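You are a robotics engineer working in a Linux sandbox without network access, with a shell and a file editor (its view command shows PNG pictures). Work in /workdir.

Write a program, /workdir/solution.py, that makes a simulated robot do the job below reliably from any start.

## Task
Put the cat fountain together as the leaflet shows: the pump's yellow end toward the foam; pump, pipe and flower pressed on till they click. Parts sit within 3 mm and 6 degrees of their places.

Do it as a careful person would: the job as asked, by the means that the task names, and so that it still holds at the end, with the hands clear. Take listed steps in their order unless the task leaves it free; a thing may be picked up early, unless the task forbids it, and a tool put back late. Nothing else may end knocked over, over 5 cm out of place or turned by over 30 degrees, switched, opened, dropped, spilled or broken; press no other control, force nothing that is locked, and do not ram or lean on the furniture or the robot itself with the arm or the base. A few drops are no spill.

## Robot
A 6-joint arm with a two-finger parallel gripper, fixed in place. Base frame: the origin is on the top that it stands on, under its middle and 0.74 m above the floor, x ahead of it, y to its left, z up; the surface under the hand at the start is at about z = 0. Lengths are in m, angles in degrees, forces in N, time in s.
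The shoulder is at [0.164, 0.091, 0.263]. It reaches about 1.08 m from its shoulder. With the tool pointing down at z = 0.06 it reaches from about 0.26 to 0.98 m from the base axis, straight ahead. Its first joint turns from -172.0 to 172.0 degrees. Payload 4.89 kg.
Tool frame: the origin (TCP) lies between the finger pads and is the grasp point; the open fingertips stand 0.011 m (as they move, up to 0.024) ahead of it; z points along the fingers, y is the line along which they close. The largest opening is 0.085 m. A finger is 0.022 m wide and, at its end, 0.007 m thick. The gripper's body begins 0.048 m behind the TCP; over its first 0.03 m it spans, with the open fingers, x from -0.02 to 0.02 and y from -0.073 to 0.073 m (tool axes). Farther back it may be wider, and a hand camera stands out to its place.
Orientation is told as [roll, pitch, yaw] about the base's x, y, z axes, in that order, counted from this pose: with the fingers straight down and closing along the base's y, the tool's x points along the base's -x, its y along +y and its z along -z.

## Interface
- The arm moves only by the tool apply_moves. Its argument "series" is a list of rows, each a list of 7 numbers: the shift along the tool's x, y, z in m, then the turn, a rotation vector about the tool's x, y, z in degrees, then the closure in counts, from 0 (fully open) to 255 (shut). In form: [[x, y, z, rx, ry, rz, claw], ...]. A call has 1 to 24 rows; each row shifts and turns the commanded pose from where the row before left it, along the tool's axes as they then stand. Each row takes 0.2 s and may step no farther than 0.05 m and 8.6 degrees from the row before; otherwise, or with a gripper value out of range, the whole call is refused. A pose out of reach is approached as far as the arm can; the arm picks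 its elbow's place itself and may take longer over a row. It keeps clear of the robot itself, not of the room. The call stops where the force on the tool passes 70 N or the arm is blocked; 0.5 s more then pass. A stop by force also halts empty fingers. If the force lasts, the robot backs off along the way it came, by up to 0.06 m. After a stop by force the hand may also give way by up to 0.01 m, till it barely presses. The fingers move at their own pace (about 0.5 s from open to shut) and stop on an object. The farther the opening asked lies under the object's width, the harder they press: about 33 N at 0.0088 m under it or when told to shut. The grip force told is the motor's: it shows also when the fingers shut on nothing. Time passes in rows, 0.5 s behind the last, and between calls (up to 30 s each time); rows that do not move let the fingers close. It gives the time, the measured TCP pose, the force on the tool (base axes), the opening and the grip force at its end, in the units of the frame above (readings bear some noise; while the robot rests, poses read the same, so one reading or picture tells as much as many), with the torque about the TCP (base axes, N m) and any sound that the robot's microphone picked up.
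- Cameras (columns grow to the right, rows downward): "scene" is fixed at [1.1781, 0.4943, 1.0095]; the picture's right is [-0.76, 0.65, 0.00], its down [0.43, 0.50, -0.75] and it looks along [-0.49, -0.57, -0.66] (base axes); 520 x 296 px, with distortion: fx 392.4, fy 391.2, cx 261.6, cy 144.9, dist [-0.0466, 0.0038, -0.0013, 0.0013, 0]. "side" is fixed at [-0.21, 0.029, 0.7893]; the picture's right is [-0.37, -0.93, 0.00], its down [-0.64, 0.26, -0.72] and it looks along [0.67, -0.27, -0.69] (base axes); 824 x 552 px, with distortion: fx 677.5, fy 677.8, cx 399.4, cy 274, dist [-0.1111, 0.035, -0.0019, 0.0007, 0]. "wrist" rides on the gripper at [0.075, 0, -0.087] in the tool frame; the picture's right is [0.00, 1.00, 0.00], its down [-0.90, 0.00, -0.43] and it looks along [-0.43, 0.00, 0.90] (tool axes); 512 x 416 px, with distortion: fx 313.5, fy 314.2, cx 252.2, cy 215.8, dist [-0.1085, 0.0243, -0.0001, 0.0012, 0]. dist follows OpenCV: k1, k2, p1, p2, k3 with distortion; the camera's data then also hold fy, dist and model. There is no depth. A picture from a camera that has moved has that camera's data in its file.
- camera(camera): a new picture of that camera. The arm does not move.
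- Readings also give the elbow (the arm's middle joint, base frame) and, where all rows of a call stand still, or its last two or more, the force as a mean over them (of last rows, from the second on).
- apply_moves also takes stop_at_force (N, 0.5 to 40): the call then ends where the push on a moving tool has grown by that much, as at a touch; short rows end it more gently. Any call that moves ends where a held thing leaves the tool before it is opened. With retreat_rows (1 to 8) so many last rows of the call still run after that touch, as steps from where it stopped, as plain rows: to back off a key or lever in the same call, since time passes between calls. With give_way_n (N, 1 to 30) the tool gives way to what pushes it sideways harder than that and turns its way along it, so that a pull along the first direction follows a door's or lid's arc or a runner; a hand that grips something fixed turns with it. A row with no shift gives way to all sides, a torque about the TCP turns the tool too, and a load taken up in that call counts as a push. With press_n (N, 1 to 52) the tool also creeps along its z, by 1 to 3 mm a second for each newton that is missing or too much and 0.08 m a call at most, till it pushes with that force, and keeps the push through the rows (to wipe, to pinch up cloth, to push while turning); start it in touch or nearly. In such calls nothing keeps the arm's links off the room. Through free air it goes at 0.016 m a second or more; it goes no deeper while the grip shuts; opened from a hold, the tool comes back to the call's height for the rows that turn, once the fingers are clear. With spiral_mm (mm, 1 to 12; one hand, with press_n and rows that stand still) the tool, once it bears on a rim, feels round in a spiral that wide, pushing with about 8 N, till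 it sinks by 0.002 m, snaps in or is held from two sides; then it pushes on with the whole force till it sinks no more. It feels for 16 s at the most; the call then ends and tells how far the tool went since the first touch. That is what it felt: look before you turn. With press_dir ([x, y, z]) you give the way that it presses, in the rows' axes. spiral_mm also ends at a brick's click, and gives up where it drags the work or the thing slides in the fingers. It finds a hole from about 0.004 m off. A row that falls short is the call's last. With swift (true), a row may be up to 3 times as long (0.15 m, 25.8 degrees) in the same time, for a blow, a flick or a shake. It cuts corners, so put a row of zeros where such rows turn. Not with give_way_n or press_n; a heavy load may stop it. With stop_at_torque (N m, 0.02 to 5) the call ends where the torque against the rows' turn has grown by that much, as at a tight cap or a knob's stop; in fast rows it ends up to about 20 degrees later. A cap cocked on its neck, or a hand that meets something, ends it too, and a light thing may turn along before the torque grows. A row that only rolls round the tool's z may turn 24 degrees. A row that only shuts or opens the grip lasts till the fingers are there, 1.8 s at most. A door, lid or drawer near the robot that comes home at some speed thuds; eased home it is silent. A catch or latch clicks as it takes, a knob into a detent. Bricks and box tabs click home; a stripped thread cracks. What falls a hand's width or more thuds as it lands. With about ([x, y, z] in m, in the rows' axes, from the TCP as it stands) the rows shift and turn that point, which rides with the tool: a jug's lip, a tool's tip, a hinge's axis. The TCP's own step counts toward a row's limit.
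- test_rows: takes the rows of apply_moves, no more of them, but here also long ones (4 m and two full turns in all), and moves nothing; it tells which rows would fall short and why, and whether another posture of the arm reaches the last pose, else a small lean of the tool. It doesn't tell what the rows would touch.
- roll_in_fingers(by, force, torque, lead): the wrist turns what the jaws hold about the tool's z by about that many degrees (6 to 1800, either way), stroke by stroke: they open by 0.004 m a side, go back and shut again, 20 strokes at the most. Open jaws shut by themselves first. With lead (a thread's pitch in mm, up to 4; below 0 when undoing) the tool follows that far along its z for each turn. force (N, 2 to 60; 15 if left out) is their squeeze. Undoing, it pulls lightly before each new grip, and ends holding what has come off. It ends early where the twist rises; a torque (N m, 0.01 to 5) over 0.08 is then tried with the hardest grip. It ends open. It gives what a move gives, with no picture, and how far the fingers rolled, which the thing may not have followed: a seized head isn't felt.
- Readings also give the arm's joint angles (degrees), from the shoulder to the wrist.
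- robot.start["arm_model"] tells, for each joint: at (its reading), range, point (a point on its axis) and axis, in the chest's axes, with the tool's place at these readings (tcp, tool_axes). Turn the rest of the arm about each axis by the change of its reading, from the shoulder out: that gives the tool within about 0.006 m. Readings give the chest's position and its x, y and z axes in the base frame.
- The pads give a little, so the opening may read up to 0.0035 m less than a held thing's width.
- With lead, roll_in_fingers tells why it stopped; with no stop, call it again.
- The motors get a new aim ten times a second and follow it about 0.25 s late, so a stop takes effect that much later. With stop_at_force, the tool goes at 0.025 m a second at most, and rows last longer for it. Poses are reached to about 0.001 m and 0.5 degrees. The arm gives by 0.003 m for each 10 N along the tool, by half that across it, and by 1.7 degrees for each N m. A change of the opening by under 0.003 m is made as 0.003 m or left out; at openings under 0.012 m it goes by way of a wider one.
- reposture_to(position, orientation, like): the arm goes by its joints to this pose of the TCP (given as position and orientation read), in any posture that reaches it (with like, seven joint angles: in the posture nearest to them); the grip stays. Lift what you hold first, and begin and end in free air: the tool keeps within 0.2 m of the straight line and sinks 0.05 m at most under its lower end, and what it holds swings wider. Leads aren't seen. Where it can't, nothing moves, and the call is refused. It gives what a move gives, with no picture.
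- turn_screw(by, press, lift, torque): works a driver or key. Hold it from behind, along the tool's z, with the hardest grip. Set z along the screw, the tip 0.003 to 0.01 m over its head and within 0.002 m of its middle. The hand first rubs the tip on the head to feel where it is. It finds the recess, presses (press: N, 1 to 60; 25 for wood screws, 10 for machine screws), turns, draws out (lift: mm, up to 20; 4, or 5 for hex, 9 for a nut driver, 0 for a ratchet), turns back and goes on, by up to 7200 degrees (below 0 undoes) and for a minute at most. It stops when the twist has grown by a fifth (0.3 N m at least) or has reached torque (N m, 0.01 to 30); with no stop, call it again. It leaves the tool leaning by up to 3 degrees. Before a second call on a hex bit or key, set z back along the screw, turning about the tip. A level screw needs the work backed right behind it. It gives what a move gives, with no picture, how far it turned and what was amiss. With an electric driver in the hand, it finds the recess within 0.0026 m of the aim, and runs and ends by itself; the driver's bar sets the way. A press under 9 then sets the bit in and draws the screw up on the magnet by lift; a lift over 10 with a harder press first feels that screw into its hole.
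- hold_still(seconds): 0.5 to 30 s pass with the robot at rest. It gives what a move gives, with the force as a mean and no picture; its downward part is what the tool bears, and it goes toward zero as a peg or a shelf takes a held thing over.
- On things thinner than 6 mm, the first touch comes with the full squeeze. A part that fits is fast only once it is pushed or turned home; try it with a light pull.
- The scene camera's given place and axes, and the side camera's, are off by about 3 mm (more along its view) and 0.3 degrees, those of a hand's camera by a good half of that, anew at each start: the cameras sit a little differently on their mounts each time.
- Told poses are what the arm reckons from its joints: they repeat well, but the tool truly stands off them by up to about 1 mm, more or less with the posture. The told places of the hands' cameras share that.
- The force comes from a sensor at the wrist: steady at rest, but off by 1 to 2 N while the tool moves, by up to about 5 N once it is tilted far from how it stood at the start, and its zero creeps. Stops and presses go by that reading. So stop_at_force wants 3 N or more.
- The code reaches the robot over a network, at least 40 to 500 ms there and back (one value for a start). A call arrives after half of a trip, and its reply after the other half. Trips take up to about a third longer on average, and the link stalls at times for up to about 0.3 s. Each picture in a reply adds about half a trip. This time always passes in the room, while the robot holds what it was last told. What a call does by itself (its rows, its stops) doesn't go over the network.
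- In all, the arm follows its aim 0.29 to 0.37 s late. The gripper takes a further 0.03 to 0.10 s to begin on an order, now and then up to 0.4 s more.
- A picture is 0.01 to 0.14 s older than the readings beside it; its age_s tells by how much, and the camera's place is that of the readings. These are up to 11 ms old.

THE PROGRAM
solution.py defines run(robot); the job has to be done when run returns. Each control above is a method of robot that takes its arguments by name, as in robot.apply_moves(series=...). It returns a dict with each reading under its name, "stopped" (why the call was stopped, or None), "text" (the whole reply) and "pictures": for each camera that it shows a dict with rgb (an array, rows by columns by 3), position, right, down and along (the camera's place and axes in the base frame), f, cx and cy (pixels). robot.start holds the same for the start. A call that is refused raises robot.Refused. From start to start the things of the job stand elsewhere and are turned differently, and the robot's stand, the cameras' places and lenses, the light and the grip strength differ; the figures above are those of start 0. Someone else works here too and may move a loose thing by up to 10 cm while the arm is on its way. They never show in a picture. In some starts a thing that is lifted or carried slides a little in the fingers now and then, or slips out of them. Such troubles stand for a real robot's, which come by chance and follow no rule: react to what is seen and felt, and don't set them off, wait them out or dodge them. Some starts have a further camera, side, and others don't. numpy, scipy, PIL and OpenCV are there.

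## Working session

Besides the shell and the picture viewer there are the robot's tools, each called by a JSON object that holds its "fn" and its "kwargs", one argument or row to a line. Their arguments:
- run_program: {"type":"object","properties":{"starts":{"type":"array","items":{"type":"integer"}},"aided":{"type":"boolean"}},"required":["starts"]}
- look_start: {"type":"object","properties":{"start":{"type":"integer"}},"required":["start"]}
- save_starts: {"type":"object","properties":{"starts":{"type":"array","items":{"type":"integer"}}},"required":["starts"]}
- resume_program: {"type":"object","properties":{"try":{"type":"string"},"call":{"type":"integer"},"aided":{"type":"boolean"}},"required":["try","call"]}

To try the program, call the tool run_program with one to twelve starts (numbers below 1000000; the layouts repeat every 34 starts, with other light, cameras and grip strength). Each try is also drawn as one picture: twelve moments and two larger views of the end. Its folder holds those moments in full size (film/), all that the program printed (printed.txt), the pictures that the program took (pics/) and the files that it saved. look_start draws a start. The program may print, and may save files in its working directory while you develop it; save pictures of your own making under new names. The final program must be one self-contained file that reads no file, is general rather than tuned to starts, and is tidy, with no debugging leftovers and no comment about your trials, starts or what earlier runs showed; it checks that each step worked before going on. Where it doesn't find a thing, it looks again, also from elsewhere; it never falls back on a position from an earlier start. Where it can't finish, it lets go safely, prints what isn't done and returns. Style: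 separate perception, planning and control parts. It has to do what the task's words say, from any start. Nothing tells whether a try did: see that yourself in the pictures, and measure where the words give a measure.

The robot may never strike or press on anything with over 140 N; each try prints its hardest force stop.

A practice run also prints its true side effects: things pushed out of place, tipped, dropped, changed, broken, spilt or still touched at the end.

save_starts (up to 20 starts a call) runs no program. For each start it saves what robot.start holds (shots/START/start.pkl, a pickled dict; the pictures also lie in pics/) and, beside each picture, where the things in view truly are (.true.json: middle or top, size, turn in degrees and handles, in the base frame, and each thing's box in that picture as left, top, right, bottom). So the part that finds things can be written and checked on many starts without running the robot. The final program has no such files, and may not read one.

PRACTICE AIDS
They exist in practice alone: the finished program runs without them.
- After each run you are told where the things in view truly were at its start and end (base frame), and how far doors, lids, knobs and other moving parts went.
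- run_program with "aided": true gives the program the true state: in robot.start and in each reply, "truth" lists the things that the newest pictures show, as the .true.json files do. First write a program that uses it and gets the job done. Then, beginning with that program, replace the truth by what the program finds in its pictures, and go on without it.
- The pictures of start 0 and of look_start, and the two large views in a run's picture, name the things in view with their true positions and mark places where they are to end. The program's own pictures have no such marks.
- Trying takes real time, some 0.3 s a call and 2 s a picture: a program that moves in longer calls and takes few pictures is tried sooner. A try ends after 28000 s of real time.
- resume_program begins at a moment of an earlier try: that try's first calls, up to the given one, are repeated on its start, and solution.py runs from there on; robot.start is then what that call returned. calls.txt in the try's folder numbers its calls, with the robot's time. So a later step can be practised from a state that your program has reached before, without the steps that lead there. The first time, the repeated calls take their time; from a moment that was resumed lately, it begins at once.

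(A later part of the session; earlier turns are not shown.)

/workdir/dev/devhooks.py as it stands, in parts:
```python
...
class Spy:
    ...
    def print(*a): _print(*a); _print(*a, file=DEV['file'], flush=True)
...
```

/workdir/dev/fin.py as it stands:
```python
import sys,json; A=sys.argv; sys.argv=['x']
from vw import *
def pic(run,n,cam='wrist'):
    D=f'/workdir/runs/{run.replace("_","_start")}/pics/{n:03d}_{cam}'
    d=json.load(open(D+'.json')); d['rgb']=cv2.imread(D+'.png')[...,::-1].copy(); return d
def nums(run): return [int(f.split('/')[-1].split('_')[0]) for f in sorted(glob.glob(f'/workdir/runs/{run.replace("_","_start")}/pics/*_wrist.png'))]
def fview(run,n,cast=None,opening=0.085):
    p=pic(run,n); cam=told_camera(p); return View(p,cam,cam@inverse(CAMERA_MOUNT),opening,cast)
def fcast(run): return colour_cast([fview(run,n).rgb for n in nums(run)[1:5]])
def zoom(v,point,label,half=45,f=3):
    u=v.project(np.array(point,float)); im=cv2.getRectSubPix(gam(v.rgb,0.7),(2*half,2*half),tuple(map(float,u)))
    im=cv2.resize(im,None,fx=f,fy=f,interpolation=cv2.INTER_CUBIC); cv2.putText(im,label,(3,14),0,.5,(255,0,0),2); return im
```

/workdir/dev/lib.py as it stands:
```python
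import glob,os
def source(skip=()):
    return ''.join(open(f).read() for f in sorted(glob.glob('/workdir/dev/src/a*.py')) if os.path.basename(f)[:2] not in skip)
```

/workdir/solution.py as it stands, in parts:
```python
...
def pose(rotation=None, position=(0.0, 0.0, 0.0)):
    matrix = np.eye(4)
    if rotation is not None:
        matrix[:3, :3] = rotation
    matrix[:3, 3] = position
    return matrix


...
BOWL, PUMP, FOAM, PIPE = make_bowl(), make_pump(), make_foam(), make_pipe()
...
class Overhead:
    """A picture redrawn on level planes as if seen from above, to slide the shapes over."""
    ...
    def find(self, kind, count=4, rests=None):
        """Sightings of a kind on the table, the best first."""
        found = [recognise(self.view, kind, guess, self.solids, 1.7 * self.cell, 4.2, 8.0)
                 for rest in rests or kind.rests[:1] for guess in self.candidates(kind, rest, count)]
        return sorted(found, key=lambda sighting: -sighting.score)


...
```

```bash
cd /workdir/dev; python3 - <<'E'
import numpy as np
# bowl, foam, holder, filter, filter, dish, pump, pipe, flower: x, y (mm), yaw
D={174:[(532,-185,-4),(571,-189,176),(533,-186,-4),(587,-190,176),(478,-182,176),(532,-186,-4),(532,-185,-5),(532,-185,0),(532,-185,176)],
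175:[(146,562,28),(182,581,29),(147,562,28),(195,589,29),(99,536,-151),(147,563,-151),(146,562,29),(146,562,0),(146,562,-92)],
176:[(650,-112,87),(652,-73,87),(650,-112,-93),(653,-58,-93),(648,-167,88),(649,-112,87),(650,-112,87),(650,-112,0),(650,-112,-33)],
177:[(563,-200,-180),(524,-200,0),(563,-200,-180),(509,-201,0),(619,-201,-180),(563,-200,0),(563,-200,-180),(563,-200,0),(563,-200,-60)],
178:[(477,-82,62),(495,-47,63),(477,-82,62),(502,-33,63),(451,-131,-118),(476,-83,-118),(477,-82,63),(477,-82,0),(477,-82,63)],
179:[(567,-264,-90),(567,-304,-90),(568,-265,-90),(568,-320,90),(567,-211,90),(567,-264,-90),(567,-264,-90),(567,-264,0),(567,-264,-150)],
180:[(354,43,-45),(381,14,135),(354,43,135),(394,4,-45),(315,82,-45),(353,43,-45),(354,43,-45),(354,43,0),(354,43,-105)],
181:[(612,-243,90),(613,-203,90),(613,-242,90),(613,-188,91),(613,-297,-89),(613,-242,90),(612,-243,90),(612,-243,0),(612,-243,-89)],
182:[(537,-154,2),(577,-152,2),(537,-154,-178),(592,-152,2),(482,-156,2),(538,-154,2),(537,-154,2),(537,-154,0),(537,-154,-57)],
183:[(413,66,3),(452,68,-177),(413,66,3),(468,69,3),(359,63,3),(414,65,3),(413,66,4),(413,66,0),(413,66,-177)]}
off=[39.4,0,55,-55,0,0,0,0]; per=[180,180,180,180,180,360,None,60]
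for k,v in D.items():
    b=np.array(v[0][:2],float); a=np.radians(v[0][2]); u=np.array([np.cos(a),np.sin(a)])
    e=[np.linalg.norm(np.array(p[:2])-b-o*u) for p,o in zip(v[1:],off)]
    y=[abs((p[2]-v[0][2]+q/2)%q-q/2) for p,q in zip(v[1:],per) if q]
    print(k,round(max(e),1),'mm',max(y),'deg')
E
python3 - <<'E'
from fin import *
r='053_178'
for n in nums(r)[:7]:
    v=fview(r,n); f=Overhead(v,(0.46,-0.11),0.25,0.002,[]).find(BOWL)
    print(n,np.round(v.tool[:3,3],2),[(round(float(x.score),2),np.round(x.pose[:2,3]*1e3)) for x in f[:1]])
E
diff <(python3 -c "
import lib
print(''.join(l for l in lib.source().splitlines(True) if not l.rstrip().endswith('#dev')),end='')") ../solution.py && cmp ../solution.py ../runs/053_start178/solution.py && echo same; grep -n "#" ../solution.py | grep -v "=====" | cut -c1-150
```

```text
174 1.4 mm 1.0 deg
175 1.6 mm 1.0 deg
176 1.0 mm 1.0 deg
177 1.4 mm 0.0 deg
178 1.4 mm 1.0 deg
179 2.0 mm 0.0 deg
180 1.4 mm 0.0 deg
181 1.4 mm 1.0 deg
182 1.0 mm 1.0 deg
183 1.4 mm 1.0 deg
0 [ 0.36 -0.25  0.31] [(0.52, array([ 441., -140.]))]
3 [ 0.46 -0.12  0.2 ] [(0.55, array([ 440., -139.]))]
6 [ 0.4  -0.17  0.14] [(0.5, array([477., -83.]))]
9 [ 0.55 -0.16  0.27] [(0.55, array([476., -82.]))]
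11 [ 0.46 -0.06  0.12] [(0.52, array([476., -82.]))]
14 [ 0.47 -0.07  0.34] [(0.64, array([476., -84.]))]
17 [0.46 0.35 0.31] [(0.37, array([477., -80.]))]
same
25:# Geometry
146:# Hand model
185:# Part models
219:        self.turned = turned  # it looks alike from all sides, and has soft edges
306:# A way to hold a part: the tool's pose in the part's frame, the part's width there,
307:# and how much less it is liked than the best way.
341:    period: float                                # the turn about z after which it is the same
344:    tumbles: list = field(default_factory=list)  # further rest poses, which it may take if it falls
345:    entry: float = 0.0                           # height over its seat at which it can first touch
346:    pushes: tuple = (4.0, 9.0)                   # the forces with which it is fed in
347:    fair_cost: float = 1.3                       # a dearer hold is worth a stopover
348:    knob: float = 0.0                            # height at which a part that clicks is pressed on
350:    plain: float = 0.35                          # the score from which it counts as seen
480:    for colour, up in ((GREY, SIDES[:4]), (DIM, SIDES[4:])):  # upright steel mirrors the table
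546:    shape.prism(circle(0.004), 0.0208, 0.0208, foot=1.0, radius=0.007, tone=DARKER, weight=2.75)  # the domed middle
549:    shape.paint(YELLOW, ((-0.005, 0.005), (-0.005, 0.005), [0.0]), up=[-Z])  # the stem is a yellowish green
577:# The leaflet's steps: each part, its seat in the bowl's frame, and the earlier step that takes it.
597:    perched: bool = False  # it lies on or against another thing
611:# Perception: pictures and edge fitting
647:    glaring = ramp(blue, 0.08, 0.14) * ramp(light, 0.35, 0.05)  # black plastic that mirrors a lamp
736:# A shape in a view: place(x) is its pose in the camera's frame for the unknowns x,
737:# and the blockers are solids in that frame which may stand in the way.
831:# Perception: finding things
889:    MAP_SCALE, SCORE_SCALE = 127, 30000  # the many maps and scores are kept as small integers
968:# Perception: the record of the room
979:        self.berth = 0.012  # the extra distance that is kept from the leaflet
1059:        footprint += 0.003 * unit(thing.middle()[:2] - footprint)  # it may touch another
1236:    accounts = (((0.001, 0.0007, 0.0004, 0.3, 0.6, 0.6), 9.0, 0.0),      # held fast
1237:                ((0.0007, 0.0007, 0.0004, 0.3, 4.0, 0.6), 24.0, swing),  # swung about the line of the jaws
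1238:                ((0.0007, 0.0007, 0.0004, 0.3, 0.6, 5.0), 20.0, 0.06),   # twisted about the vertical
1239:                ((0.0007, 0.0007, 0.005, 0.4, 1.0, 4.0), 30.0, 0.07),    # sagged under its weight
1240:                ((0.004, 0.001, 0.005, 1.5, 8.0, 4.0), 30.0, 0.15))      # pushed askew
1310:# Planning: the arm and the room
1482:# Planning: holds, stopovers and viewpoints
1521:        self.banned = []  # tool poses that have failed
1759:# Control: the arm
1847:# Control: looking
1850:CLEAR = 0.13  # the margin by which a sighting's score leaves no doubt
2053:# Control: the job
2056:# Where a part is tried over its seat, one after the other: x, y and yaw.
2072:        self.grasp = None      # the tool in the held part's frame, as last known for sure
2073:        self.origin = None     # where the part in work was last on the table
2074:        self.banned = []       # tool poses at which taking or leaving a part has failed
2075:        self.stops = []        # the stopovers that the part in work has made
2152:    # Taking a part
2221:    # Putting it down
2294:        self.check_hold()  # a large part swings in the fingers where its edge catches
2362:    # After a setback
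```

View /workdir/runs/053_start178/film.png

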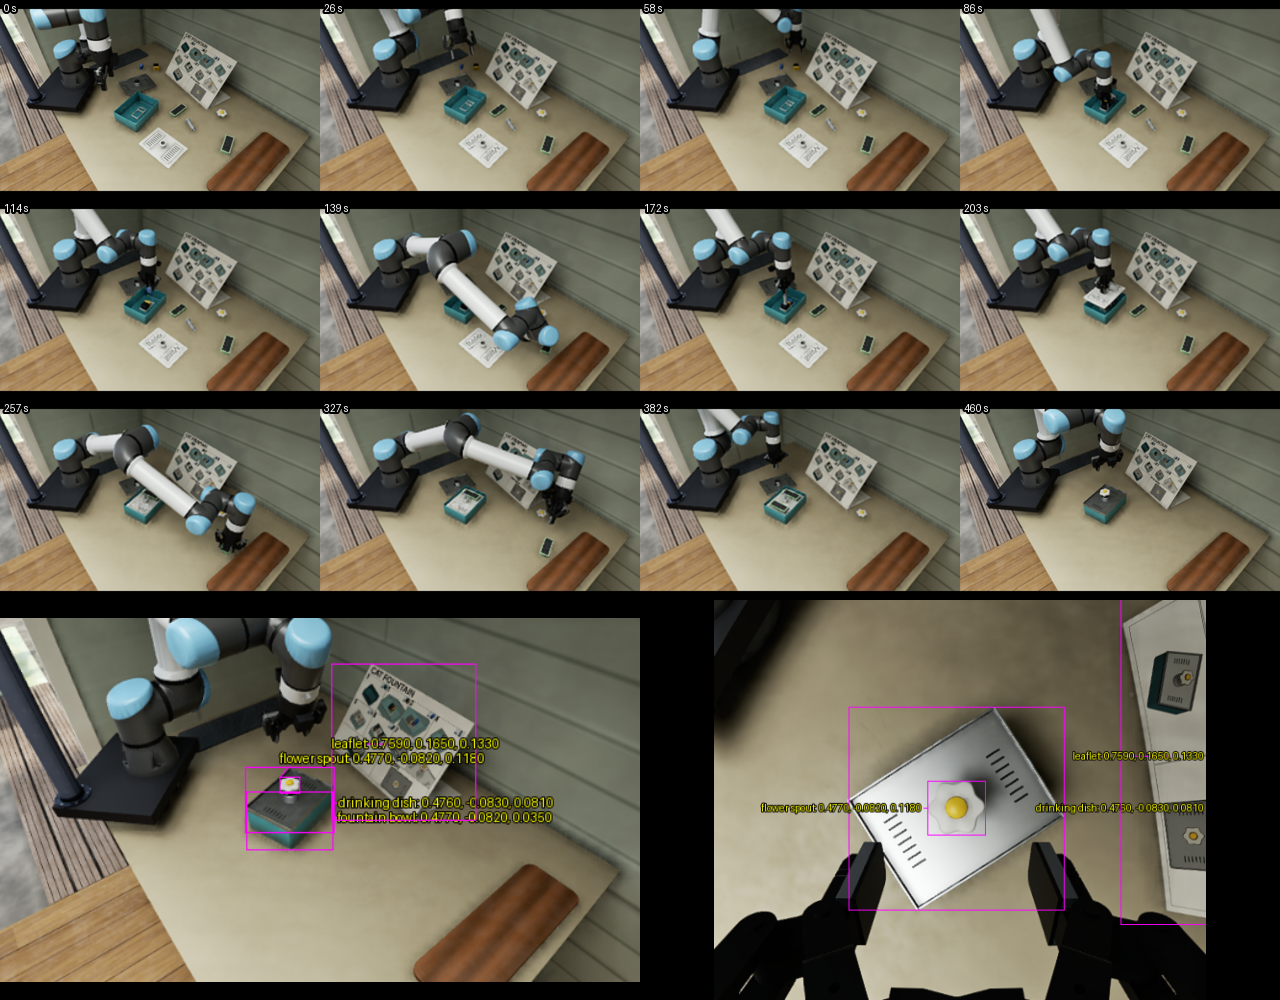

